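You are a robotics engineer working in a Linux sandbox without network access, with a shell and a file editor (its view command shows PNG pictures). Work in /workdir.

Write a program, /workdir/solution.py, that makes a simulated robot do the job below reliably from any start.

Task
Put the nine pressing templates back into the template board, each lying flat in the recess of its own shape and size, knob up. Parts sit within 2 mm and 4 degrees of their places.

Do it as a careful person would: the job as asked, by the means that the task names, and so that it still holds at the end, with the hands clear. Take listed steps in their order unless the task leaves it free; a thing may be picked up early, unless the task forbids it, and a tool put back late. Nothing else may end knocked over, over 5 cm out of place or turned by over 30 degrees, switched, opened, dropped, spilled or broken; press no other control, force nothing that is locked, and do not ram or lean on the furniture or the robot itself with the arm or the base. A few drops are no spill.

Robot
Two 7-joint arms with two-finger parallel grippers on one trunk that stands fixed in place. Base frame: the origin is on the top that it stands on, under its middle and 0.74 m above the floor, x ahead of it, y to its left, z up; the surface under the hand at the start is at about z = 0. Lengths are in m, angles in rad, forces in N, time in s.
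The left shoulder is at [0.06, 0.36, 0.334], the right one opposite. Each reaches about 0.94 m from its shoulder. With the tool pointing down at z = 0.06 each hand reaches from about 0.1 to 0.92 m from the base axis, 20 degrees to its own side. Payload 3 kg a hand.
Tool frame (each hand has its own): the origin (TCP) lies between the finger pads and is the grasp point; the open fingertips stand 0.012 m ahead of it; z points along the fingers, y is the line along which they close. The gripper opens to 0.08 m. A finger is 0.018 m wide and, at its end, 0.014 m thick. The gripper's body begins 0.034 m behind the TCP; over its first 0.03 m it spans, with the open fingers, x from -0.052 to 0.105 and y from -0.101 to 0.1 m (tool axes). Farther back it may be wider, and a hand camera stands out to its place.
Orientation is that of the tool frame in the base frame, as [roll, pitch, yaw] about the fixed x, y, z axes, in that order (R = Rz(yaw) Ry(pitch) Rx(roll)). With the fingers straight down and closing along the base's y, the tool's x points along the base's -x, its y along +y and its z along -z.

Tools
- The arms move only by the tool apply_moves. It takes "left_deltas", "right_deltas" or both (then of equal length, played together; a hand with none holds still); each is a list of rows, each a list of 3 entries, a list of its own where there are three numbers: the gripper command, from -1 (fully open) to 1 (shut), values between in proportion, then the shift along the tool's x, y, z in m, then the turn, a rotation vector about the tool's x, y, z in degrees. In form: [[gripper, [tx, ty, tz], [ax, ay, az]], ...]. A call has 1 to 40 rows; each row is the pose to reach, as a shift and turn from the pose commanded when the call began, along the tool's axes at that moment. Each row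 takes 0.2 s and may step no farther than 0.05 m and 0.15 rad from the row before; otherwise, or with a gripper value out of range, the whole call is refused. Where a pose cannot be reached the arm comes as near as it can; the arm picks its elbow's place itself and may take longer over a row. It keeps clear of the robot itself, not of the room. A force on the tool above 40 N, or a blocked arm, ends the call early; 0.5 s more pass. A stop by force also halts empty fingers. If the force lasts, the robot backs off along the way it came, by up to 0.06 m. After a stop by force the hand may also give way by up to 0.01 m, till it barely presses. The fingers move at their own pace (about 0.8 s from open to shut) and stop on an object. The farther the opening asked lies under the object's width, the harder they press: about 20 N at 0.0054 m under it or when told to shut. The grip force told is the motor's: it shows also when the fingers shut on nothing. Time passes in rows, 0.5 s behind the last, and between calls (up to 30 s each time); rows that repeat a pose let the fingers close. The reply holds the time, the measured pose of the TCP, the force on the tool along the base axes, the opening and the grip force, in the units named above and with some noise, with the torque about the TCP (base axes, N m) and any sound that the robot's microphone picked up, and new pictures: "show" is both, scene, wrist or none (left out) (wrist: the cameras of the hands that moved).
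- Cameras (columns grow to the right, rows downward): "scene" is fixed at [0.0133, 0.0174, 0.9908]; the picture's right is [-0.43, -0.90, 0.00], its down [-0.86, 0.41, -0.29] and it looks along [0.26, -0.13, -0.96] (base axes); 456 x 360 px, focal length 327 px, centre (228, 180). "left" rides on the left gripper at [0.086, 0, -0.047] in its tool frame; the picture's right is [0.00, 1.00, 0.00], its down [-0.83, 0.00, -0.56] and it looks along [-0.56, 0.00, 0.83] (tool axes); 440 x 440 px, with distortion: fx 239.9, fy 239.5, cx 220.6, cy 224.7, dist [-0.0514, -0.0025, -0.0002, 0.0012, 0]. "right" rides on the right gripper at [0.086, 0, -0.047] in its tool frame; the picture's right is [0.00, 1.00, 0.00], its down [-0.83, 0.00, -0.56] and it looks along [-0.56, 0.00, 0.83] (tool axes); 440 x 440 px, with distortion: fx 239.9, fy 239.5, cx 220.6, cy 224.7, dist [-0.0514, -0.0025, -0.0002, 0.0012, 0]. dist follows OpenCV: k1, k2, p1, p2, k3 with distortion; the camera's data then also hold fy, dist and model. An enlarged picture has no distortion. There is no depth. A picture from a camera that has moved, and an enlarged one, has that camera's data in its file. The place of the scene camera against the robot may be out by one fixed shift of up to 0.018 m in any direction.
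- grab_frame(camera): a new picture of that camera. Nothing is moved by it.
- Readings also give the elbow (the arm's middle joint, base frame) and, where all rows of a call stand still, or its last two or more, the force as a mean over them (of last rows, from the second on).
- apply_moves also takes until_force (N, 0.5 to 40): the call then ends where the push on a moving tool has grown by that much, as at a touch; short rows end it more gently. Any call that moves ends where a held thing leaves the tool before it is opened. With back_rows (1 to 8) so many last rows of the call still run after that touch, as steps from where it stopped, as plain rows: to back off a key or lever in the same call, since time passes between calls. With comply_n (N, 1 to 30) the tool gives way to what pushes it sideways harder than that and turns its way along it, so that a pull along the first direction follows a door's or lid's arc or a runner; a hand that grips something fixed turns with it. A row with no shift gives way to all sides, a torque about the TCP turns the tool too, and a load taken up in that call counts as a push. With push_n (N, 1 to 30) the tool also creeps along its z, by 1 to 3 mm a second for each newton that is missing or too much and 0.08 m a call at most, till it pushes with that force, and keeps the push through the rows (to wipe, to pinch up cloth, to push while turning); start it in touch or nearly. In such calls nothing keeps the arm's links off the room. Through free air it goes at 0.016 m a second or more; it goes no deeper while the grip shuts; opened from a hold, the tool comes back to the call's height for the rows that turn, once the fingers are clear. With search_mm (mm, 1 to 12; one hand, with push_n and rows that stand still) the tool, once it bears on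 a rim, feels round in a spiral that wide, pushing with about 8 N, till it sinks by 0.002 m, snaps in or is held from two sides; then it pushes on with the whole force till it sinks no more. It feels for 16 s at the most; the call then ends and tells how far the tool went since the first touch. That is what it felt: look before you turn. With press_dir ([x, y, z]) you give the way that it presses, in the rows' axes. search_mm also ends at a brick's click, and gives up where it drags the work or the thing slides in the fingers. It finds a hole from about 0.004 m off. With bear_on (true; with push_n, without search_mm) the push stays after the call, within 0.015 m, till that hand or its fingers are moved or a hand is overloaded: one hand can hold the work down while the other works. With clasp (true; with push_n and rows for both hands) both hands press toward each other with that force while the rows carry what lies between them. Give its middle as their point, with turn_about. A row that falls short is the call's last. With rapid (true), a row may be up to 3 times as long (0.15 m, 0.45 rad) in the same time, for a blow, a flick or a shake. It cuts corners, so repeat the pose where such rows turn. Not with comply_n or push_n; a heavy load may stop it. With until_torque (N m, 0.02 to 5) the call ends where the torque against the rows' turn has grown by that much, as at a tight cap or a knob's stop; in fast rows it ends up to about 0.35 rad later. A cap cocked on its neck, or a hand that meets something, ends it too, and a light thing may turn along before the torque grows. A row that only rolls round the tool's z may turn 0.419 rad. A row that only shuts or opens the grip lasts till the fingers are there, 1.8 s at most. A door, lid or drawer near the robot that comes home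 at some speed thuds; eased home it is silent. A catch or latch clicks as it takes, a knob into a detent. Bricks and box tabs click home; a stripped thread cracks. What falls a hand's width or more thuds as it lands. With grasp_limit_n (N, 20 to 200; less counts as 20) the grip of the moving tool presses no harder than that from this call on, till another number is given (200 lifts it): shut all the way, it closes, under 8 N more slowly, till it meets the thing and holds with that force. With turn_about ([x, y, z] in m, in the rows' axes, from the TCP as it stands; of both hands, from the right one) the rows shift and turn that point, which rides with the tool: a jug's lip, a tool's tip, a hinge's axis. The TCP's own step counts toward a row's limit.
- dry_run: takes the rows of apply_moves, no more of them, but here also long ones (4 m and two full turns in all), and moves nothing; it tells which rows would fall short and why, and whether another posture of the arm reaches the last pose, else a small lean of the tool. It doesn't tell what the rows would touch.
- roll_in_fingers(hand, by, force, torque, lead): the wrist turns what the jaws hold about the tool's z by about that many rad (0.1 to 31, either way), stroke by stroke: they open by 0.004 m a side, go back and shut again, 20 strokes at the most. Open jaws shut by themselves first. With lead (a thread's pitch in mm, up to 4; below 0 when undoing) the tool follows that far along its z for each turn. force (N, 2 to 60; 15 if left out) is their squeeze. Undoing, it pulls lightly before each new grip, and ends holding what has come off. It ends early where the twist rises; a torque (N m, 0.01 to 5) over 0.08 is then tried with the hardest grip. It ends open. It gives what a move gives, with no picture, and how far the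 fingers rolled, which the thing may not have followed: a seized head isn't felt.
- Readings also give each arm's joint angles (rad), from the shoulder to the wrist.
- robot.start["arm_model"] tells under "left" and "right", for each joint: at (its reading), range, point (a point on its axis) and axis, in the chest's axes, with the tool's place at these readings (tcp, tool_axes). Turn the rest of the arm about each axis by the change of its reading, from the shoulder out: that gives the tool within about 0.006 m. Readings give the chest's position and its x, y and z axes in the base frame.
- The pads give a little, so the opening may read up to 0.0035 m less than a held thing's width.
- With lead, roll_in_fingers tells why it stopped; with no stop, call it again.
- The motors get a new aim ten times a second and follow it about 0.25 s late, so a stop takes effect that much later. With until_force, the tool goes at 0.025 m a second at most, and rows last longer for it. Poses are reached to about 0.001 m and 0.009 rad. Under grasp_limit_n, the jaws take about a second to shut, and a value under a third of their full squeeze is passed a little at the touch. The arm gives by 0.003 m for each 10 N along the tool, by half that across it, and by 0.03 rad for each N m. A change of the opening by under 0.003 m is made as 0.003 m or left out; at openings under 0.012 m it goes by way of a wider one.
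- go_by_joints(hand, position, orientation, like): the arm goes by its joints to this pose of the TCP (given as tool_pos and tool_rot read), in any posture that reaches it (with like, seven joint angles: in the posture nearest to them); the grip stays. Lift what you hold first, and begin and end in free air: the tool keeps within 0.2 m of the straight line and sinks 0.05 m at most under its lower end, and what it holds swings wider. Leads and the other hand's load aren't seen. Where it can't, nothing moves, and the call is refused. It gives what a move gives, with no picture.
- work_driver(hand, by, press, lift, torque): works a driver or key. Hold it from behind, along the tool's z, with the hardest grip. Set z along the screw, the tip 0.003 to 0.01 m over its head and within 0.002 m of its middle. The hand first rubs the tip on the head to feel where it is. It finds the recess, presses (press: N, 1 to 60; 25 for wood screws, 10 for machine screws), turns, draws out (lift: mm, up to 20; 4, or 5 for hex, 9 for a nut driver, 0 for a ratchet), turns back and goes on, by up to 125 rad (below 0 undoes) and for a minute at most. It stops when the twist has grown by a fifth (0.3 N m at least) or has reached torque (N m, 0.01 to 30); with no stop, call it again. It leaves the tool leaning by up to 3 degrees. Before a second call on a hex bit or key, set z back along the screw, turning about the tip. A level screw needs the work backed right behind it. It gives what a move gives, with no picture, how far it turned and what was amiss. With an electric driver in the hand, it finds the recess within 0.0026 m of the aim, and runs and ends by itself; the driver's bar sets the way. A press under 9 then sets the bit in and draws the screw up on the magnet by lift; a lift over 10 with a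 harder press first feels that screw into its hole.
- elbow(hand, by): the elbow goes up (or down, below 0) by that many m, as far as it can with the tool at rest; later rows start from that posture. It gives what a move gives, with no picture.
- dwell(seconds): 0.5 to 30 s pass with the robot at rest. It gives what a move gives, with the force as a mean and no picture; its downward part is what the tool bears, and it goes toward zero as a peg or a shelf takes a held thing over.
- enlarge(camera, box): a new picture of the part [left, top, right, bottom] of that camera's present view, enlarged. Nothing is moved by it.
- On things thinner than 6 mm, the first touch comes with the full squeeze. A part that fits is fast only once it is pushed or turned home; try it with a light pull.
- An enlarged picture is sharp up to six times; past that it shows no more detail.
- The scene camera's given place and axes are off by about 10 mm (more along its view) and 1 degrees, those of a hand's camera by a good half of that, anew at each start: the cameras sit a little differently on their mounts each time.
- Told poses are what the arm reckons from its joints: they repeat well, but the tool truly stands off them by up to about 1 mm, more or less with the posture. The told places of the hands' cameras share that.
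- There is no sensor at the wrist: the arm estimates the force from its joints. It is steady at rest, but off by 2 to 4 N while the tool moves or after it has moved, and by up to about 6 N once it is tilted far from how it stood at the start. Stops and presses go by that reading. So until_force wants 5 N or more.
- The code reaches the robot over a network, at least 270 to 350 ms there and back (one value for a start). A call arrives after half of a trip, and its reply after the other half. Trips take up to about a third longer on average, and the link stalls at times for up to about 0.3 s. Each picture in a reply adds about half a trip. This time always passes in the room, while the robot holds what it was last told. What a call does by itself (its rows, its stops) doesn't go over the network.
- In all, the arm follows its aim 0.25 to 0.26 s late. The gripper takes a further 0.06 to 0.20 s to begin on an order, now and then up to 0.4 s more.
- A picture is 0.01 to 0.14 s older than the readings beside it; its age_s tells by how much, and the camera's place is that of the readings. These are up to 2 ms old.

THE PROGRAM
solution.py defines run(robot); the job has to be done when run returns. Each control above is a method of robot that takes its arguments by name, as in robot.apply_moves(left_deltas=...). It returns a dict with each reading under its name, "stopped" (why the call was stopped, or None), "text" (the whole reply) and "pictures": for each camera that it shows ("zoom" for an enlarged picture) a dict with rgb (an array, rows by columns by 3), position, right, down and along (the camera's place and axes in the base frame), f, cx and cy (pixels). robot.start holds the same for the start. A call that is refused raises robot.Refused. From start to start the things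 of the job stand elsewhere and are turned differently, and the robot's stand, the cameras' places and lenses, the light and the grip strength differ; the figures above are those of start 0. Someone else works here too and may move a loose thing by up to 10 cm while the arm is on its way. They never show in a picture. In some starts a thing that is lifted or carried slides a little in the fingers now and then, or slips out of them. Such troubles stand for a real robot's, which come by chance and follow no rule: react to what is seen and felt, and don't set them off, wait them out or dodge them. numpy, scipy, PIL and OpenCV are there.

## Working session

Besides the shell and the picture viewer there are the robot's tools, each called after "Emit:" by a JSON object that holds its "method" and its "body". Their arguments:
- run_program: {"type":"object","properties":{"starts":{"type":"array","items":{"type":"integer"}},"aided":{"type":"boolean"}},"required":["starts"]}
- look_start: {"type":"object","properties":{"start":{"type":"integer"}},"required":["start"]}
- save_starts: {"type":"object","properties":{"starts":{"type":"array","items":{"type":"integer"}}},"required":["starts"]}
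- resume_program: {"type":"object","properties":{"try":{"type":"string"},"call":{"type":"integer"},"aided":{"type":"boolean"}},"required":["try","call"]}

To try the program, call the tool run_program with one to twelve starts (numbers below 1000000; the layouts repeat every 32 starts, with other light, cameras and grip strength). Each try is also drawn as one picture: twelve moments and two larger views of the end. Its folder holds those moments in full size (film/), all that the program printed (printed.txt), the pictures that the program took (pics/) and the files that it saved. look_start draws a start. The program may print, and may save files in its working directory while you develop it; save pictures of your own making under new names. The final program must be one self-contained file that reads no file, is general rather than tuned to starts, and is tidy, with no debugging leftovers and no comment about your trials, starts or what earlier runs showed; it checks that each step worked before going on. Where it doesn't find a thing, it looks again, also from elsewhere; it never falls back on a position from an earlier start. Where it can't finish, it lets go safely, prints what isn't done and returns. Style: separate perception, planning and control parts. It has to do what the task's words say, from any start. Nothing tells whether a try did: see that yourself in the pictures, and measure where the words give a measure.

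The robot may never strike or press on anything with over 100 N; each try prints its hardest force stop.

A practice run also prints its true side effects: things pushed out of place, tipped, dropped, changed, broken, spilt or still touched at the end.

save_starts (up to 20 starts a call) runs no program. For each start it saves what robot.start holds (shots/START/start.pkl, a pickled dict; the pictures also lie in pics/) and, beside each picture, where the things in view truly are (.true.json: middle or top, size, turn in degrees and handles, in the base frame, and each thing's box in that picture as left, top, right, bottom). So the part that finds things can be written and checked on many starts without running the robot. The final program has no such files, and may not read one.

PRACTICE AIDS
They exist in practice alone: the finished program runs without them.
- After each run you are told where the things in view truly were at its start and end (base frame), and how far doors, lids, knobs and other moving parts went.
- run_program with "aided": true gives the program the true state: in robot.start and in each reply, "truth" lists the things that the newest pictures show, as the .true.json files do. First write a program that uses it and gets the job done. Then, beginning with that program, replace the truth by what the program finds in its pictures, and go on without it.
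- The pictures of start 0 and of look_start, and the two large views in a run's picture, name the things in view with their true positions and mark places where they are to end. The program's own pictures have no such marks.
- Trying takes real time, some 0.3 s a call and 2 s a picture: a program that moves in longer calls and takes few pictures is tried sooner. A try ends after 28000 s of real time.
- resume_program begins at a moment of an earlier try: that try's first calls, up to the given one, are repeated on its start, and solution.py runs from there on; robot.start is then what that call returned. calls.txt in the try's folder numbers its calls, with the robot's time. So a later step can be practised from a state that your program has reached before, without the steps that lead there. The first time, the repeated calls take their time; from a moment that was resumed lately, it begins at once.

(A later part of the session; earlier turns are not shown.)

Emit:
{"method": "run_program", "body": {"starts": [4004,2002,3003,101,102,104,105,108,109,112], "aided": true}}

```text
start 4004: the program ran to its end; ended at 624 s after 389 calls; force stops 0; side effects: none; picture: runs/026_start4004/film.png
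truly, at the start (base frame, m): template board middle [0.364, -0.128, 0.01], turned -93.0 degrees; cuff template middle [0.477, -0.375, 0.012], turned -141.0 degrees; placket template middle [0.171, 0.003, 0.012], turned 10.0 degrees; flap template middle [0.271, 0.141, 0.012], turned 109.0 degrees; red collar template middle [0.142, -0.169, 0.012], turned -116.0 degrees; round pocket template middle [0.178, 0.109, 0.012], turned 111.0 degrees; green collar template middle [0.427, 0.09, 0.012], turned 61.0 degrees; small pocket template middle [0.384, -0.313, 0.012], turned -109.0 degrees; medium pocket template middle [0.185, -0.069, 0.012], turned -117.0 degrees; large pocket template middle [0.282, -0.362, 0.012], turned -129.0 degrees; brass punch middle [0.498, -0.5, 0.038], turned -90.0 degrees; template leaflet middle [0.645, -0.182, 0.133], turned -90.0 degrees; black die middle [0.446, -0.5, 0.024], turned -90.0 degrees; black punch middle [0.498, -0.55, 0.038], turned -90.0 degrees; cone cup middle [0.462, 0.227, 0.007], turned -90.0 degrees; punch block middle [0.472, -0.525, 0.012], turned -90.0 degrees
truly, at the end (base frame, m): template board middle [0.364, -0.128, 0.01], turned -93.0 degrees; cuff template middle [0.295, -0.036, 0.026], turned -93.0 degrees; placket template middle [0.29, -0.125, 0.026], turned -93.0 degrees; flap template middle [0.285, -0.212, 0.026], turned -92.0 degrees; red collar template middle [0.367, -0.041, 0.026], turned -92.0 degrees; round pocket template middle [0.364, -0.127, 0.026], turned -93.0 degrees; green collar template middle [0.359, -0.214, 0.026], turned -93.0 degrees; small pocket template middle [0.442, -0.043, 0.026], turned -92.0 degrees; medium pocket template middle [0.437, -0.131, 0.026], turned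 -93.0 degrees; large pocket template middle [0.434, -0.219, 0.026], turned -92.0 degrees; black punch middle [0.498, -0.55, 0.038], turned -90.0 degrees; brass punch middle [0.498, -0.5, 0.038], turned -90.0 degrees; brass die middle [0.446, -0.55, 0.024], turned -90.0 degrees; black die middle [0.446, -0.5, 0.024], turned -90.0 degrees; punch block middle [0.472, -0.525, 0.012], turned -90.0 degrees; slug pan middle [0.345, -0.614, 0.007], turned -96.0 degrees
round pocket: it stayed 3.4 mm above its seat
round pocket: the fingers are empty
round pocket: it has left the fingers
round pocket: in its recess
small pocket: it doesn't lie where it was seen before
small pocket: in its recess
green collar: in its recess
placket: in its recess
medium pocket: in its recess
cuff: in its recess
flap: in its recess
red collar: in its recess
large pocket: the fingers are empty
large pocket: it has left the fingers
large pocket: the fingers are empty
large pocket: it has left the fingers
large pocket: in its recess
All templates are in their recesses.

start 2002: the program ran to its end; ended at 569 s after 330 calls; force stops 0; side effects: none; picture: runs/026_start2002/film.png
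truly, at the start (base frame, m): template board middle [0.4, -0.161, 0.01], turned -87.0 degrees; cuff template middle [0.191, -0.297, 0.012], turned 82.0 degrees; placket template middle [0.116, -0.104, 0.012], turned 107.0 degrees; flap template middle [0.223, -0.007, 0.012], turned -114.0 degrees; red collar template middle [0.356, -0.422, 0.012], turned 147.0 degrees; round pocket template middle [0.204, 0.179, 0.012], turned 122.0 degrees; green collar template middle [0.377, 0.129, 0.012], turned 47.0 degrees; small pocket template middle [0.439, -0.366, 0.012], turned 7.0 degrees; medium pocket template middle [0.172, 0.094, 0.012], turned 11.0 degrees; large pocket template middle [0.167, -0.209, 0.012], turned 105.0 degrees; brass punch middle [0.498, -0.5, 0.038], turned -90.0 degrees; template leaflet middle [0.641, -0.115, 0.133], turned -90.0 degrees; black die middle [0.446, -0.5, 0.024], turned -90.0 degrees; black punch middle [0.498, -0.55, 0.038], turned -90.0 degrees; punch block middle [0.472, -0.525, 0.012], turned -90.0 degrees; brass die middle [0.446, -0.55, 0.024], turned -90.0 degrees
truly, at the end (base frame, m): template board middle [0.4, -0.161, 0.01], turned -87.0 degrees; cuff template middle [0.321, -0.077, 0.026], turned -87.0 degrees; placket template middle [0.326, -0.165, 0.026], turned -88.0 degrees; flap template middle [0.329, -0.253, 0.026], turned -87.0 degrees; red collar template middle [0.395, -0.074, 0.026], turned -87.0 degrees; round pocket template middle [0.4, -0.161, 0.026], turned -87.0 degrees; green collar template middle [0.403, -0.248, 0.026], turned -88.0 degrees; small pocket template middle [0.47, -0.07, 0.026], turned -87.0 degrees; medium pocket template middle [0.474, -0.157, 0.026], turned -87.0 degrees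; large pocket template middle [0.478, -0.246, 0.026], turned -88.0 degrees; black punch middle [0.498, -0.55, 0.038], turned -90.0 degrees; brass punch middle [0.498, -0.5, 0.038], turned -90.0 degrees; brass die middle [0.446, -0.55, 0.024], turned -90.0 degrees; black die middle [0.446, -0.5, 0.024], turned -90.0 degrees; punch block middle [0.472, -0.525, 0.012], turned -90.0 degrees; slug pan middle [0.345, -0.614, 0.007], turned -96.0 degrees
medium pocket: in its recess
round pocket: in its recess
green collar: in its recess
small pocket: in its recess
flap: in its recess
red collar: in its recess
placket: in its recess
large pocket: in its recess
cuff: in its recess
All templates are in their recesses.

start 3003: the program ran to its end; ended at 568 s after 354 calls; force stops 0; side effects: none; picture: runs/026_start3003/film.png
truly, at the start (base frame, m): template board middle [0.36, -0.143, 0.01], turned -90.0 degrees; cuff template middle [0.366, -0.356, 0.012], turned -3.0 degrees; placket template middle [0.034, -0.1, 0.012], turned 100.0 degrees; flap template middle [0.194, -0.04, 0.012], turned -1.0 degrees; red collar template middle [0.11, -0.211, 0.012], turned -66.0 degrees; round pocket template middle [0.106, 0.09, 0.012], turned -151.0 degrees; green collar template middle [0.417, 0.058, 0.012], turned -30.0 degrees; small pocket template middle [0.457, -0.4, 0.012], turned 16.0 degrees; medium pocket template middle [0.264, 0.077, 0.012], turned 86.0 degrees; large pocket template middle [0.237, -0.424, 0.012], turned 20.0 degrees; brass punch middle [0.448, -0.55, 0.038], turned -90.0 degrees; template leaflet middle [0.597, -0.147, 0.133], turned -90.0 degrees; black die middle [0.396, -0.55, 0.024], turned -90.0 degrees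; black punch middle [0.448, -0.6, 0.038], turned -90.0 degrees; punch block middle [0.422, -0.575, 0.012], turned -90.0 degrees; brass die middle [0.396, -0.6, 0.024], turned -90.0 degrees
truly, at the end (base frame, m): template board middle [0.36, -0.143, 0.01], turned -90.0 degrees; cuff template middle [0.286, -0.055, 0.026], turned -90.0 degrees; placket template middle [0.287, -0.143, 0.026], turned -89.0 degrees; flap template middle [0.285, -0.231, 0.026], turned -91.0 degrees; red collar template middle [0.36, -0.055, 0.026], turned -90.0 degrees; round pocket template middle [0.361, -0.143, 0.026], turned -90.0 degrees; green collar template middle [0.359, -0.23, 0.026], turned -90.0 degrees; small pocket template middle [0.434, -0.054, 0.026], turned -90.0 degrees; medium pocket template middle [0.434, -0.143, 0.026], turned -90.0 degrees; large pocket template middle [0.435, -0.23, 0.026], turned -90.0 degrees; brass punch middle [0.448, -0.55, 0.038], turned -90.0 degrees; black punch middle [0.448, -0.6, 0.038], turned -90.0 degrees; black die middle [0.396, -0.55, 0.024], turned -90.0 degrees; brass die middle [0.396, -0.6, 0.024], turned -90.0 degrees; punch block middle [0.422, -0.575, 0.012], turned -90.0 degrees; cone stand leaflet middle [0.586, 0.41, 0.133], turned -90.0 degrees
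round pocket: in its recess
medium pocket: in its recess
small pocket: in its recess
green collar: in its recess
large pocket: in its recess
cuff: in its recess
flap: in its recess
placket: no route was found
placket: no route was found
placket: in its recess
red collar: in its recess
All templates are in their recesses.

start 101: the program ran to its end; ended at 654 s after 385 calls; force stops 0; side effects: none; picture: runs/026_start101/film.png
truly, at the start (base frame, m): template board middle [0.35, -0.098, 0.01], turned -87.0 degrees; cuff template middle [0.365, -0.297, 0.012], turned -20.0 degrees; placket template middle [0.149, -0.22, 0.012], turned 88.0 degrees; flap template middle [0.16, -0.017, 0.012], turned -172.0 degrees; red collar template middle [0.074, -0.099, 0.012], turned -41.0 degrees; round pocket template middle [0.514, 0.137, 0.012], turned 179.0 degrees; green collar template middle [0.15, 0.06, 0.012], turned -160.0 degrees; small pocket template middle [0.44, -0.377, 0.012], turned -146.0 degrees; medium pocket template middle [0.175, 0.156, 0.012], turned 29.0 degrees; large pocket template middle [0.204, -0.352, 0.012], turned -11.0 degrees; template leaflet middle [0.594, -0.129, 0.133], turned -90.0 degrees; brass punch middle [0.448, -0.5, 0.038], turned -90.0 degrees; cone cup middle [0.412, 0.227, 0.007], turned -90.0 degrees; black die middle [0.396, -0.5, 0.024], turned -90.0 degrees; black punch middle [0.448, -0.55, 0.038], turned -90.0 degrees; punch block middle [0.422, -0.525, 0.012], turned -90.0 degrees
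truly, at the end (base frame, m): template board middle [0.35, -0.098, 0.01], turned -87.0 degrees; cuff template middle [0.271, -0.015, 0.026], turned -87.0 degrees; placket template middle [0.276, -0.103, 0.026], turned -86.0 degrees; flap template middle [0.279, -0.19, 0.026], turned -87.0 degrees; red collar template middle [0.344, -0.012, 0.026], turned -87.0 degrees; round pocket template middle [0.349, -0.098, 0.026], turned -87.0 degrees; green collar template middle [0.353, -0.184, 0.026], turned -87.0 degrees; small pocket template middle [0.419, -0.006, 0.026], turned -87.0 degrees; medium pocket template middle [0.423, -0.093, 0.026], turned -87.0 degrees; large pocket template middle [0.429, -0.181, 0.026], turned -86.0 degrees; black punch middle [0.448, -0.55, 0.038], turned -90.0 degrees; brass punch middle [0.448, -0.5, 0.038], turned -90.0 degrees; brass die middle [0.396, -0.55, 0.024], turned -90.0 degrees; black die middle [0.396, -0.5, 0.024], turned -90.0 degrees; cone stand leaflet middle [0.59, 0.47, 0.133], turned -89.0 degrees; punch block middle [0.422, -0.525, 0.012], turned -90.0 degrees
green collar: in its recess
cuff: in its recess
medium pocket: in its recess
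small pocket: in its recess
flap: in its recess
red collar: no route was found
red collar: the move was stopped: stopped (left hand): the held thing left the tool; the commanded pose is now the measured one
red collar: it has left the fingers
red collar: in its recess
placket: in its recess
large pocket: in its recess
round pocket: in its recess
All templates are in their recesses.

start 102: the program ran to its end; ended at 700 s after 390 calls; force stops 0; side effects: none; picture: runs/026_start102/film.png
truly, at the start (base frame, m): template board middle [0.402, -0.417, 0.01], turned -92.0 degrees; cuff template middle [0.555, -0.685, 0.012], turned 47.0 degrees; placket template middle [0.164, -0.258, 0.012], turned 143.0 degrees; flap template middle [0.212, -0.376, 0.012], turned -39.0 degrees; red collar template middle [0.13, -0.613, 0.012], turned 81.0 degrees; round pocket template middle [0.492, -0.174, 0.012], turned -133.0 degrees; green collar template middle [0.378, -0.172, 0.012], turned 133.0 degrees; small pocket template middle [0.294, -0.629, 0.012], turned 68.0 degrees; medium pocket template middle [0.285, -0.195, 0.012], turned 63.0 degrees; large pocket template middle [0.173, -0.487, 0.012], turned 132.0 degrees; cone stand leaflet middle [0.636, 0.16, 0.133], turned -90.0 degrees; cone cup middle [0.462, -0.073, 0.007], turned -90.0 degrees; cone cup middle [0.462, 0.015, 0.007], turned -90.0 degrees; slug pan middle [0.345, -0.914, 0.007], turned -96.0 degrees; black die middle [0.446, -0.8, 0.024], turned -90.0 degrees; brass die middle [0.446, -0.85, 0.024], turned -90.0 degrees
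truly, at the end (base frame, m): template board middle [0.402, -0.417, 0.01], turned -92.0 degrees; cuff template middle [0.332, -0.326, 0.026], turned -92.0 degrees; placket template middle [0.328, -0.414, 0.026], turned -92.0 degrees; flap template middle [0.323, -0.501, 0.026], turned -93.0 degrees; red collar template middle [0.404, -0.33, 0.026], turned -93.0 degrees; round pocket template middle [0.402, -0.416, 0.026], turned -92.0 degrees; green collar template middle [0.398, -0.504, 0.026], turned -93.0 degrees; small pocket template middle [0.479, -0.332, 0.026], turned -92.0 degrees; medium pocket template middle [0.476, -0.419, 0.026], turned -92.0 degrees; large pocket template middle [0.473, -0.508, 0.026], turned -92.0 degrees
green collar: in its recess
small pocket: in its recess
round pocket: in its recess
red collar: in its recess
medium pocket: in its recess
large pocket: it stayed 3.5 mm above its seat
large pocket: in its recess
cuff: no route was found
cuff: in its recess
flap: no route was found
flap: in its recess
placket: in its recess
All templates are in their recesses.

start 104: the program ran to its end; ended at 659 s after 369 calls; force stops 0; side effects: none; picture: runs/026_start104/film.png
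truly, at the start (base frame, m): template board middle [0.4, -0.315, 0.01], turned -90.0 degrees; cuff template middle [0.443, -0.519, 0.012], turned -13.0 degrees; placket template middle [0.24, -0.035, 0.012], turned -180.0 degrees; flap template middle [0.297, -0.1, 0.012], turned -148.0 degrees; red collar template middle [0.165, -0.257, 0.012], turned 174.0 degrees; round pocket template middle [0.472, -0.097, 0.012], turned -28.0 degrees; green collar template middle [0.383, -0.109, 0.012], turned -81.0 degrees; small pocket template middle [0.15, -0.527, 0.012], turned 107.0 degrees; medium pocket template middle [0.144, -0.089, 0.012], turned 167.0 degrees; large pocket template middle [0.217, -0.406, 0.012], turned 105.0 degrees; brass punch middle [0.498, -0.7, 0.038], turned -90.0 degrees; black die middle [0.446, -0.7, 0.024], turned -90.0 degrees; cone cup middle [0.462, 0.027, 0.007], turned -90.0 degrees; black punch middle [0.498, -0.75, 0.038], turned -90.0 degrees; felt pad middle [0.353, 0.041, 0.021], turned -90.0 degrees; brass die middle [0.446, -0.75, 0.024], turned -90.0 degrees
truly, at the end (base frame, m): template board middle [0.4, -0.315, 0.01], turned -90.0 degrees; cuff template middle [0.326, -0.227, 0.026], turned -91.0 degrees; placket template middle [0.326, -0.315, 0.026], turned -90.0 degrees; flap template middle [0.326, -0.403, 0.026], turned -90.0 degrees; red collar template middle [0.399, -0.228, 0.026], turned -90.0 degrees; round pocket template middle [0.4, -0.315, 0.026], turned -90.0 degrees; green collar template middle [0.4, -0.402, 0.026], turned -90.0 degrees; small pocket template middle [0.475, -0.227, 0.026], turned -90.0 degrees; medium pocket template middle [0.474, -0.315, 0.026], turned -90.0 degrees; large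 pocket template middle [0.475, -0.403, 0.026], turned -90.0 degrees; brass punch middle [0.498, -0.7, 0.038], turned -90.0 degrees; black die middle [0.446, -0.7, 0.024], turned -90.0 degrees
green collar: in its recess
round pocket: in its recess
cuff: in its recess
flap: in its recess
small pocket: in its recess
large pocket: in its recess
medium pocket: in its recess
placket: in its recess
red collar: in its recess
All templates are in their recesses.

start 105: the program ran to its end; ended at 525 s after 330 calls; force stops 0; side effects: none; picture: runs/026_start105/film.png
truly, at the start (base frame, m): template board middle [0.408, -0.074, 0.01], turned -93.0 degrees; cuff template middle [0.554, -0.375, 0.012], turned -134.0 degrees; placket template middle [0.282, -0.31, 0.012], turned -129.0 degrees; flap template middle [0.209, 0.016, 0.012], turned -121.0 degrees; red collar template middle [0.197, -0.128, 0.012], turned -63.0 degrees; round pocket template middle [0.457, 0.132, 0.012], turned -157.0 degrees; green collar template middle [0.098, 0.036, 0.012], turned -8.0 degrees; small pocket template middle [0.386, -0.374, 0.012], turned -25.0 degrees; medium pocket template middle [0.369, 0.152, 0.012], turned 46.0 degrees; large pocket template middle [0.4, -0.292, 0.012], turned -68.0 degrees; template leaflet middle [0.641, -0.115, 0.133], turned -90.0 degrees; brass punch middle [0.498, -0.5, 0.038], turned -90.0 degrees; black die middle [0.446, -0.5, 0.024], turned -90.0 degrees; cone cup middle [0.462, 0.227, 0.007], turned -90.0 degrees; black punch middle [0.498, -0.55, 0.038], turned -90.0 degrees; punch block middle [0.472, -0.525, 0.012], turned -90.0 degrees
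truly, at the end (base frame, m): template board middle [0.408, -0.074, 0.01], turned -93.0 degrees; cuff template middle [0.338, 0.018, 0.026], turned -92.0 degrees; placket template middle [0.333, -0.071, 0.026], turned -93.0 degrees; flap template middle [0.328, -0.158, 0.026], turned -92.0 degrees; red collar template middle [0.411, 0.013, 0.026], turned -92.0 degrees; round pocket template middle [0.408, -0.073, 0.026], turned -93.0 degrees; green collar template middle [0.402, -0.16, 0.026], turned -93.0 degrees; small pocket template middle [0.486, 0.01, 0.026], turned -92.0 degrees; medium pocket template middle [0.482, -0.077, 0.026], turned -93.0 degrees; large pocket template middle [0.477, -0.165, 0.026], turned -92.0 degrees; black punch middle [0.498, -0.55, 0.038], turned -90.0 degrees; brass punch middle [0.498, -0.5, 0.038], turned -90.0 degrees; brass die middle [0.446, -0.55, 0.024], turned -90.0 degrees; black die middle [0.446, -0.5, 0.024], turned -90.0 degrees; punch block middle [0.472, -0.525, 0.012], turned -90.0 degrees; slug pan middle [0.345, -0.614, 0.007], turned -96.0 degrees
large pocket: in its recess
round pocket: in its recess
flap: in its recess
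medium pocket: in its recess
small pocket: in its recess
cuff: it stayed 5.5 mm above its seat
cuff: in its recess
red collar: in its recess
placket: in its recess
green collar: in its recess
All templates are in their recesses.

start 108: the program ran to its end; ended at 849 s after 435 calls; force stops 0; side effects: none; picture: runs/026_start108/film.png
truly, at the start (base frame, m): template board middle [0.315, -0.455, 0.01], turned -92.0 degrees; cuff template middle [0.426, -0.705, 0.012], turned -86.0 degrees; flap template middle [0.133, -0.464, 0.012], turned 64.0 degrees; red collar template middle [0.07, -0.608, 0.012], turned 21.0 degrees; round pocket template middle [0.446, -0.251, 0.012], turned -6.0 degrees; green collar template middle [0.322, -0.215, 0.012], turned 98.0 degrees; small pocket template middle [0.181, -0.655, 0.012], turned 18.0 degrees; medium pocket template middle [0.245, -0.237, 0.012], turned -119.0 degrees; large pocket template middle [0.29, -0.665, 0.012], turned 106.0 degrees; cone stand leaflet middle [0.586, 0.11, 0.133], turned -90.0 degrees; cone cup middle [0.412, -0.035, 0.007], turned -90.0 degrees; cone cup middle [0.412, -0.123, 0.007], turned -90.0 degrees; felt pad middle [0.303, -0.109, 0.021], turned -90.0 degrees; felt pad middle [0.303, -0.041, 0.021], turned -90.0 degrees; cone stand base middle [0.354, 0.11, 0.024], turned -90.0 degrees; pad peg board middle [0.277, -0.075, 0.013], turned -90.0 degrees
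truly, at the end (base frame, m): template board middle [0.315, -0.454, 0.01], turned -92.0 degrees; cuff template middle [0.243, -0.365, 0.026], turned -92.0 degrees; placket template middle [0.241, -0.453, 0.026], turned -92.0 degrees; flap template middle [0.237, -0.54, 0.026], turned -92.0 degrees; red collar template middle [0.316, -0.368, 0.026], turned -92.0 degrees; round pocket template middle [0.315, -0.454, 0.026], turned -92.0 degrees; green collar template middle [0.311, -0.541, 0.026], turned -92.0 degrees; small pocket template middle [0.391, -0.368, 0.026], turned -92.0 degrees; medium pocket template middle [0.389, -0.457, 0.026], turned -92.0 degrees; large pocket template middle [0.387, -0.544, 0.026], turned -92.0 degrees; template leaflet middle [0.591, -0.465, 0.133], turned -90.0 degrees
large pocket: in its recess
small pocket: in its recess
green collar: in its recess
round pocket: in its recess
red collar: it isn't seen where it was
red collar: in its recess
placket: in its recess
medium pocket: in its recess
cuff: no route was found
cuff: no route was found
cuff: no route was found
cuff: no route was found
cuff: in its recess
flap: the move was stopped: stopped (right hand): the held thing left the tool; the commanded pose is now the measured one
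flap: it has left the fingers
flap: in its recess
All templates are in their recesses.

start 109: the program ran to its end; ended at 708 s after 431 calls; force stops 0; side effects: none; picture: runs/026_start109/film.png
truly, at the start (base frame, m): template board middle [0.377, -0.097, 0.01], turned -97.0 degrees; cuff template middle [0.413, -0.326, 0.012], turned -50.0 degrees; placket template middle [0.105, 0.093, 0.012], turned -101.0 degrees; flap template middle [0.16, -0.212, 0.012], turned -11.0 degrees; red collar template middle [0.265, -0.31, 0.012], turned -169.0 degrees; round pocket template middle [0.395, 0.134, 0.012], turned -160.0 degrees; green collar template middle [0.28, 0.105, 0.012], turned -92.0 degrees; small pocket template middle [0.336, -0.38, 0.012], turned 11.0 degrees; medium pocket template middle [0.194, -0.116, 0.012], turned -26.0 degrees; large pocket template middle [0.057, -0.223, 0.012], turned -33.0 degrees; template leaflet middle [0.641, -0.115, 0.133], turned -90.0 degrees; brass punch middle [0.498, -0.5, 0.038], turned -90.0 degrees; black die middle [0.446, -0.5, 0.024], turned -90.0 degrees; black punch middle [0.498, -0.55, 0.038], turned -90.0 degrees; punch block middle [0.472, -0.525, 0.012], turned -90.0 degrees; brass die middle [0.446, -0.55, 0.024], turned -90.0 degrees
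truly, at the end (base frame, m): template board middle [0.377, -0.097, 0.01], turned -97.0 degrees; cuff template middle [0.315, 0.0, 0.026], turned -98.0 degrees; placket template middle [0.304, -0.089, 0.026], turned -97.0 degrees; flap template middle [0.292, -0.174, 0.026], turned -98.0 degrees; red collar template middle [0.387, -0.011, 0.026], turned -97.0 degrees; round pocket template middle [0.378, -0.097, 0.026], turned -97.0 degrees; green collar template middle [0.366, -0.183, 0.026], turned -97.0 degrees; small pocket template middle [0.462, -0.019, 0.026], turned -97.0 degrees; medium pocket template middle [0.451, -0.106, 0.026], turned -98.0 degrees; large pocket template middle [0.439, -0.193, 0.026], turned -97.0 degrees; black punch middle [0.498, -0.55, 0.038], turned -90.0 degrees; brass punch middle [0.498, -0.5, 0.038], turned -90.0 degrees; brass die middle [0.446, -0.55, 0.024], turned -90.0 degrees; black die middle [0.446, -0.5, 0.024], turned -90.0 degrees; punch block middle [0.472, -0.525, 0.012], turned -90.0 degrees; slug pan middle [0.345, -0.614, 0.007], turned -96.0 degrees
cuff: the move was stopped: stopped (right hand): the held thing left the tool; the commanded pose is now the measured one
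cuff: it has left the fingers
cuff: in its recess
green collar: the fingers didn't close on it
green collar: it doesn't lie where it was seen before
green collar: in its recess
round pocket: in its recess
placket: in its recess
small pocket: it stayed 3.7 mm above its seat
small pocket: in its recess
red collar: in its recess
medium pocket: in its recess
flap: it doesn't lie where it was seen before
flap: it doesn't lie where it was seen before
flap: in its recess
large pocket: the fingers are empty
large pocket: it has left the fingers
large pocket: the fingers are empty
large pocket: it has left the fingers
large pocket: in its recess
All templates are in their recesses.

start 112: the program ran to its end; ended at 515 s after 311 calls; force stops 0; side effects: none; picture: runs/026_start112/film.png
truly, at the start (base frame, m): template board middle [0.384, -0.1, 0.01], turned -90.0 degrees; cuff template middle [0.197, -0.27, 0.012], turned -111.0 degrees; placket template middle [0.127, -0.161, 0.012], turned -78.0 degrees; flap template middle [0.236, 0.177, 0.012], turned -174.0 degrees; red collar template middle [0.21, -0.167, 0.012], turned 162.0 degrees; round pocket template middle [0.485, 0.117, 0.012], turned -58.0 degrees; green collar template middle [0.386, 0.114, 0.012], turned -127.0 degrees; small pocket template middle [0.472, -0.328, 0.012], turned 158.0 degrees; medium pocket template middle [0.191, 0.017, 0.012], turned -116.0 degrees; large pocket template middle [0.321, -0.328, 0.012], turned 125.0 degrees; template leaflet middle [0.634, -0.125, 0.133], turned -90.0 degrees; cone cup middle [0.462, 0.227, 0.007], turned -90.0 degrees; brass punch middle [0.498, -0.5, 0.038], turned -90.0 degrees; black die middle [0.446, -0.5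, 0.024], turned -90.0 degrees; black punch middle [0.498, -0.55, 0.038], turned -90.0 degrees; brass die middle [0.446, -0.55, 0.024], turned -90.0 degrees
truly, at the end (base frame, m): template board middle [0.384, -0.1, 0.01], turned -90.0 degrees; cuff template middle [0.311, -0.011, 0.026], turned -90.0 degrees; placket template middle [0.311, -0.1, 0.026], turned -91.0 degrees; flap template middle [0.309, -0.187, 0.026], turned -90.0 degrees; red collar template middle [0.384, -0.013, 0.026], turned -91.0 degrees; round pocket template middle [0.384, -0.099, 0.026], turned -91.0 degrees; green collar template middle [0.383, -0.187, 0.026], turned -90.0 degrees; small pocket template middle [0.459, -0.012, 0.026], turned -90.0 degrees; medium pocket template middle [0.459, -0.1, 0.026], turned -90.0 degrees; large pocket template middle [0.458, -0.188, 0.026], turned -90.0 degrees; black punch middle [0.498, -0.55, 0.038], turned -90.0 degrees; brass punch middle [0.498, -0.5, 0.038], turned -90.0 degrees; brass die middle [0.446, -0.55, 0.024], turned -90.0 degrees; black die middle [0.446, -0.5, 0.024], turned -90.0 degrees; punch block middle [0.472, -0.525, 0.012], turned -90.0 degrees; slug pan middle [0.345, -0.614, 0.007], turned -96.0 degrees
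medium pocket: in its recess
green collar: in its recess
round pocket: in its recess
small pocket: in its recess
flap: in its recess
red collar: in its recess
large pocket: in its recess
placket: in its recess
cuff: it stayed 4.0 mm above its seat
cuff: in its recess
All templates are in their recesses.
```

```bash
cd /workdir; for r in 3003 101 102 108; do echo "=== $r"; grep -E 'plan_route|REFUSED|no route| plan .* spot \[' runs/026_start$r/notes.txt | cut -c1-260; done
```

```text
=== 3003
[281s c167 p37] plan large pocket 4.9 right flip 0 lean 0.85 spot [140.2  57.4   0. ] y60.0 t0.0 (3.7s)
[452s c270 p53] REFUSED go_by_joints it found no way there; nothing moved
[452s c270 p53] plan_route left refused 1 stops 2 from [ 0.72  0.41  0.57  2.3  -0.62  0.65 -1.32] to [ 0.57  0.45  0.94  2.48 -0.77  0.51 -2.7 ] (0.0s)
[453s c272 p53] REFUSED go_by_joints it found no way there; nothing moved
[453s c272 p53] plan_route left refused 2 stops 2 from [ 0.63  0.3   0.72  2.35 -0.51  0.69 -1.65] to [ 0.57  0.45  0.94  2.48 -0.77  0.51 -2.7 ] (0.0s)
[455s c274 p53] REFUSED go_by_joints it found no way there; nothing moved
[455s c274 p53] plan_route left refused 3 stops 2 from [ 0.46 -0.02  0.69  2.44 -0.51  0.72 -2.12] to [ 0.57  0.45  0.94  2.48 -0.77  0.51 -2.7 ] (0.0s)
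[457s c276 p53] REFUSED go_by_joints it found no way there; nothing moved
[457s c276 p53] plan_route left refused 4 stops 2 from [ 0.38  0.23  1.11  2.49 -0.5   0.6  -2.77] to [ 0.57  0.45  0.94  2.48 -0.77  0.51 -2.7 ] (0.0s)
[459s c278 p53] REFUSED go_by_joints it found no way there; nothing moved
[459s c278 p53] plan_route left refused 5 stops 2 from [ 0.12  0.39  1.37  2.53 -0.43  0.5  -2.79] to [ 0.57  0.45  0.94  2.48 -0.77  0.51 -2.7 ] (0.0s)
[461s c280 p53] REFUSED go_by_joints it found no way there; nothing moved
[461s c280 p53] plan_route left refused 6 stops 2 from [-0.21  0.23  1.39  2.56 -0.67  0.74 -2.88] to [ 0.57  0.45  0.94  2.48 -0.77  0.51 -2.7 ] (0.0s)
[463s c282 p53] REFUSED go_by_joints it found no way there; nothing moved
[463s c282 p53] ## placket: no route was found
[463s c283 p53] REFUSED go_by_joints it found no way there; nothing moved
[463s c283 p53] plan_route left refused 1 stops 2 from [-0.14  0.5   1.53  2.51 -0.73  0.91 -2.73] to [ 0.6   0.43  0.91  2.48 -0.73  0.5  -1.85] (0.0s)
[466s c285 p53] REFUSED go_by_joints it found no way there; nothing moved
[466s c285 p53] plan_route left refused 2 stops 2 from [ 0.12  0.41  1.39  2.5  -0.62  0.73 -2.21] to [ 0.6   0.43  0.91  2.48 -0.73  0.5  -1.85] (0.0s)
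[468s c287 p53] REFUSED go_by_joints it found no way there; nothing moved
[468s c287 p53] plan_route left refused 3 stops 2 from [-0.1   0.46  1.65  2.48 -0.61  0.86 -2.22] to [ 0.6   0.43  0.91  2.48 -0.73  0.5  -1.85] (0.1s)
[470s c289 p53] REFUSED go_by_joints it found no way there; nothing moved
[470s c289 p53] plan_route left refused 4 stops 2 from [-0.04  0.52  1.64  2.47 -0.71  0.84 -1.85] to [ 0.6   0.43  0.91  2.48 -0.73  0.5  -1.85] (0.0s)
[470s c290 p53] REFUSED go_by_joints it found no way there; nothing moved
[470s c290 p53] plan_route left refused 5 stops 2 from [-0.04  0.52  1.64  2.47 -0.71  0.84 -1.85] to [ 0.6   0.43  0.91  2.48 -0.73  0.5  -1.85] (0.1s)
[472s c292 p53] REFUSED go_by_joints it found no way there; nothing moved
[472s c292 p53] plan_route left refused 6 stops 2 from [-0.23  0.6   1.79  2.46 -0.64  1.1  -1.93] to [ 0.6   0.43  0.91  2.48 -0.73  0.5  -1.85] (0.0s)
[472s c293 p53] REFUSED go_by_joints it found no way there; nothing moved
[472s c293 p53] ## placket: no route was found
=== 101
[346s c204 p44] REFUSED go_by_joints it found no way there; nothing moved
[346s c204 p44] plan_route left refused 1 stops 2 from [ 0.88  0.5   0.3   2.06 -0.24  0.61 -0.68] to [ 0.88  0.29  0.59  2.51 -0.39  0.42 -2.72] (0.1s)
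[350s c206 p44] REFUSED go_by_joints it found no way there; nothing moved
[350s c206 p44] plan_route left refused 2 stops 2 from [ 0.82  0.34  0.47  2.22 -0.23  0.63 -1.41] to [ 0.88  0.29  0.59  2.51 -0.39  0.42 -2.72] (0.0s)
[352s c208 p44] REFUSED go_by_joints it found no way there; nothing moved
[352s c208 p44] plan_route left refused 3 stops 2 from [ 0.89  0.12  0.42  2.36 -0.09  0.73 -1.94] to [ 0.88  0.29  0.59  2.51 -0.39  0.42 -2.72] (0.0s)
[355s c210 p44] REFUSED go_by_joints it found no way there; nothing moved
[355s c210 p44] plan_route left refused 4 stops 2 from [ 0.77  0.04  0.37  2.63 -0.04  0.74 -2.33] to [ 0.88  0.29  0.59  2.51 -0.39  0.42 -2.72] (0.0s)
[356s c212 p44] REFUSED go_by_joints it found no way there; nothing moved
[356s c212 p44] plan_route left refused 5 stops 2 from [ 0.85  0.03  0.48  2.57 -0.09  0.7  -2.62] to [ 0.88  0.29  0.59  2.51 -0.39  0.42 -2.72] (0.1s)
[358s c214 p44] REFUSED go_by_joints it found no way there; nothing moved
[358s c214 p44] plan_route left refused 6 stops 2 from [ 1.04  0.08  0.29  2.46 -0.21  0.69 -2.7 ] to [ 0.88  0.29  0.59  2.51 -0.39  0.42 -2.72] (0.0s)
[360s c216 p44] REFUSED go_by_joints it found no way there; nothing moved
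[360s c216 p44] ## red collar: no route was found
[475s c282 p55] plan large pocket 6.0 right flip 0 lean 0.85 spot [169.8  41.8   0. ] y80.0 t0.0 (2.5s)
[551s c324 p60] plan round pocket 7.5 right flip 0 lean 0.50 spot [169.8  41.8   0. ] y160.0 t0.0 (3.7s)
=== 102
[350s c200 p43] REFUSED go_by_joints it found no way there; nothing moved
[350s c200 p43] plan_route right refused 1 stops 2 from [-0.83  0.1   0.04  2.3   2.77 -0.43 -0.07] to [-0.59  0.44  0.49  2.22  2.39 -0.51 -1.72] (0.1s)
[350s c201 p43] REFUSED go_by_joints it found no way there; nothing moved
[350s c201 p43] plan_route right refused 2 stops 2 from [-0.83  0.1   0.04  2.3   2.77 -0.43 -0.07] to [-0.59  0.44  0.49  2.22  2.39 -0.51 -1.72] (0.5s)
[350s c202 p43] REFUSED go_by_joints it found no way there; nothing moved
[350s c202 p43] plan_route right refused 3 stops 2 from [-0.83  0.1   0.04  2.3   2.77 -0.43 -0.07] to [-0.59  0.44  0.49  2.22  2.39 -0.51 -1.72] (1.4s)
[355s c204 p43] REFUSED go_by_joints it found no way there; nothing moved
[355s c204 p43] plan_route right refused 4 stops 2 from [-1.03 -0.21 -0.17  2.67  2.12 -0.39  0.9 ] to [-0.59  0.44  0.49  2.22  2.39 -0.51 -1.72] (0.0s)
[396s c228 p46] plan cuff 6.6 right flip 0 lean 0.25 spot [ 421.6 -216.3    0. ] y140.0 t0.0 (2.3s)
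[396s c228 p46] plan_route right refused 0 stops None from [ 1.39  1.38 -1.43  2.61  1.69  1.17 -0.33] to [-0.68  0.59  0.04  1.87  0.22  0.87  0.65] (3.6s)
[396s c228 p46] ## cuff: no route was found
[396s c228 p46] plan cuff 6.8 right flip 0 lean 0.25 spot [ 421.6 -216.3    0. ] y140.0 t0.0 (1.7s)
[544s c305 p57] REFUSED go_by_joints it found no way there; nothing moved
[544s c305 p57] plan_route right refused 1 stops 4 from [ 0.04 -0.01 -0.15  2.74  2.81 -0.38 -1.05] to [-0.42 -0.07 -0.09  2.88  0.02  0.53 -3.1 ] (0.3s)
[547s c307 p57] REFUSED go_by_joints it found no way there; nothing moved
[547s c307 p57] plan_route right refused 2 stops 4 from [ 0.06 -0.14 -0.32  2.7   2.63 -0.37 -1.78] to [-0.42 -0.07 -0.09  2.88  0.02  0.53 -3.1 ] (0.4s)
[549s c309 p57] REFUSED go_by_joints it found no way there; nothing moved
[549s c309 p57] plan_route right refused 3 stops 4 from [ 0.1  -0.26 -0.37  2.65  2.68 -0.52 -1.86] to [-0.42 -0.07 -0.09  2.88  0.02  0.53 -3.1 ] (5.8s)
[558s c311 p57] REFUSED go_by_joints it found no way there; nothing moved
[558s c311 p57] plan_route right refused 4 stops 3 from [ 0.23 -0.38 -0.64  2.4   2.55 -0.55 -3.23] to [-0.42 -0.07 -0.09  2.88  0.02  0.53 -3.1 ] (0.7s)
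[558s c312 p57] REFUSED go_by_joints it found no way there; nothing moved
[558s c312 p57] plan_route right refused 5 stops 3 from [ 0.23 -0.38 -0.64  2.4   2.55 -0.55 -3.23] to [-0.42 -0.07 -0.09  2.88  0.02  0.53 -3.1 ] (2.4s)
[558s c313 p57] REFUSED go_by_joints it found no way there; nothing moved
[558s c313 p57] plan_route right refused 6 stops 3 from [ 0.23 -0.38 -0.64  2.4   2.55 -0.55 -3.23] to [-0.42 -0.07 -0.09  2.88  0.02  0.53 -3.1 ] (2.2s)
[558s c314 p57] REFUSED go_by_joints it found no way there; nothing moved
[558s c314 p57] ## flap: no route was found
[558s c315 p57] REFUSED go_by_joints it found no way there; nothing moved
[558s c315 p57] plan_route right refused 1 stops 3 from [ 0.23 -0.38 -0.64  2.4   2.55 -0.55 -3.23] to [-0.84 -0.08  0.36  2.88  0.09  0.53 -3.15] (0.1s)
[558s c316 p57] REFUSED go_by_joints it found no way there; nothing moved
[558s c316 p57] plan_route right refused 2 stops 3 from [ 0.23 -0.38 -0.64  2.4   2.55 -0.55 -3.23] to [-0.84 -0.08  0.36  2.88  0.09  0.53 -3.15] (0.3s)
[591s c331 p59] plan placket 11.7 left flip 0 lean 0.36 spot [ 421.6 -216.3    0. ] y-100.0 t0.0 (3.7s)
=== 108
[422s c226 p46] REFUSED go_by_joints it found no way there; nothing moved
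[422s c226 p46] plan_route right refused 1 stops 2 from [ 1.38  0.07 -0.18  2.28 -2.36 -0.38 -3.01] to [-0.36  0.22 -0.49  2.68 -2.65 -0.53 -3.02] (0.1s)
[444s c240 p48] plan medium pocket 4.2 left flip 0 lean 0.00 spot [ 376.2 -255.1    0. ] y-70.0 t0.0 (5.2s)
[582s c312 p58] plan_route right refused 0 stops None from [-2.    1.34  1.43  2.24 -1.61  1.52 -0.55] to [-0.25  0.21  0.52  2.7   2.74 -0.52 -3.17] (5.2s)
[582s c312 p58] ## cuff: no route was found
[582s c312 p58] plan_route right refused 0 stops None from [-2.    1.34  1.43  2.24 -1.61  1.52 -0.55] to [-0.1   0.2   0.35  2.69  2.81 -0.52 -3.25] (5.8s)
[582s c312 p58] ## cuff: no route was found
[582s c312 p58] plan_route right refused 0 stops None from [-2.    1.34  1.43  2.24 -1.61  1.52 -0.55] to [-0.34  0.22  0.62  2.7   2.7  -0.53 -3.12] (4.0s)
[582s c312 p58] ## cuff: no route was found
[582s c312 p58] plan_route right refused 0 stops None from [-2.    1.34  1.43  2.24 -1.61  1.52 -0.55] to [-0.34  0.22  0.62  2.7   2.7  -0.53 -3.12] (5.3s)
[582s c312 p58] ## cuff: no route was found
[616s c318 p58] REFUSED go_by_joints it found no way there; nothing moved
[616s c318 p58] plan_route right refused 1 stops 5 from [-0.49  0.09  0.02  2.34  1.32  0.21 -1.78] to [ 2.8  -0.22 -2.52  2.7   2.7  -0.53 -3.12] (0.2s)
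[619s c320 p58] REFUSED go_by_joints it found no way there; nothing moved
[619s c320 p58] plan_route right refused 2 stops 5 from [ 0.26 -0.13 -0.59  2.42  1.62 -0.04 -2.21] to [ 2.8  -0.22 -2.52  2.7   2.7  -0.53 -3.12] (3.1s)
[619s c321 p58] REFUSED go_by_joints it found no way there; nothing moved
[619s c321 p58] plan_route right refused 3 stops 5 from [ 0.26 -0.13 -0.59  2.42  1.62 -0.04 -2.21] to [ 2.8  -0.22 -2.52  2.7   2.7  -0.53 -3.12] (12.5s)
[661s c336 p60] plan flap 10.1 right flip 0 lean 1.00 spot [ 126.2 -725.1    0. ] y110.0 t0.0 (2.5s)
[744s c380 p68] plan flap 5.0 right flip 0 lean 1.57 spot [ 286.2 -715.1   25.5] y102.0 t49.8 (0.6s)
```

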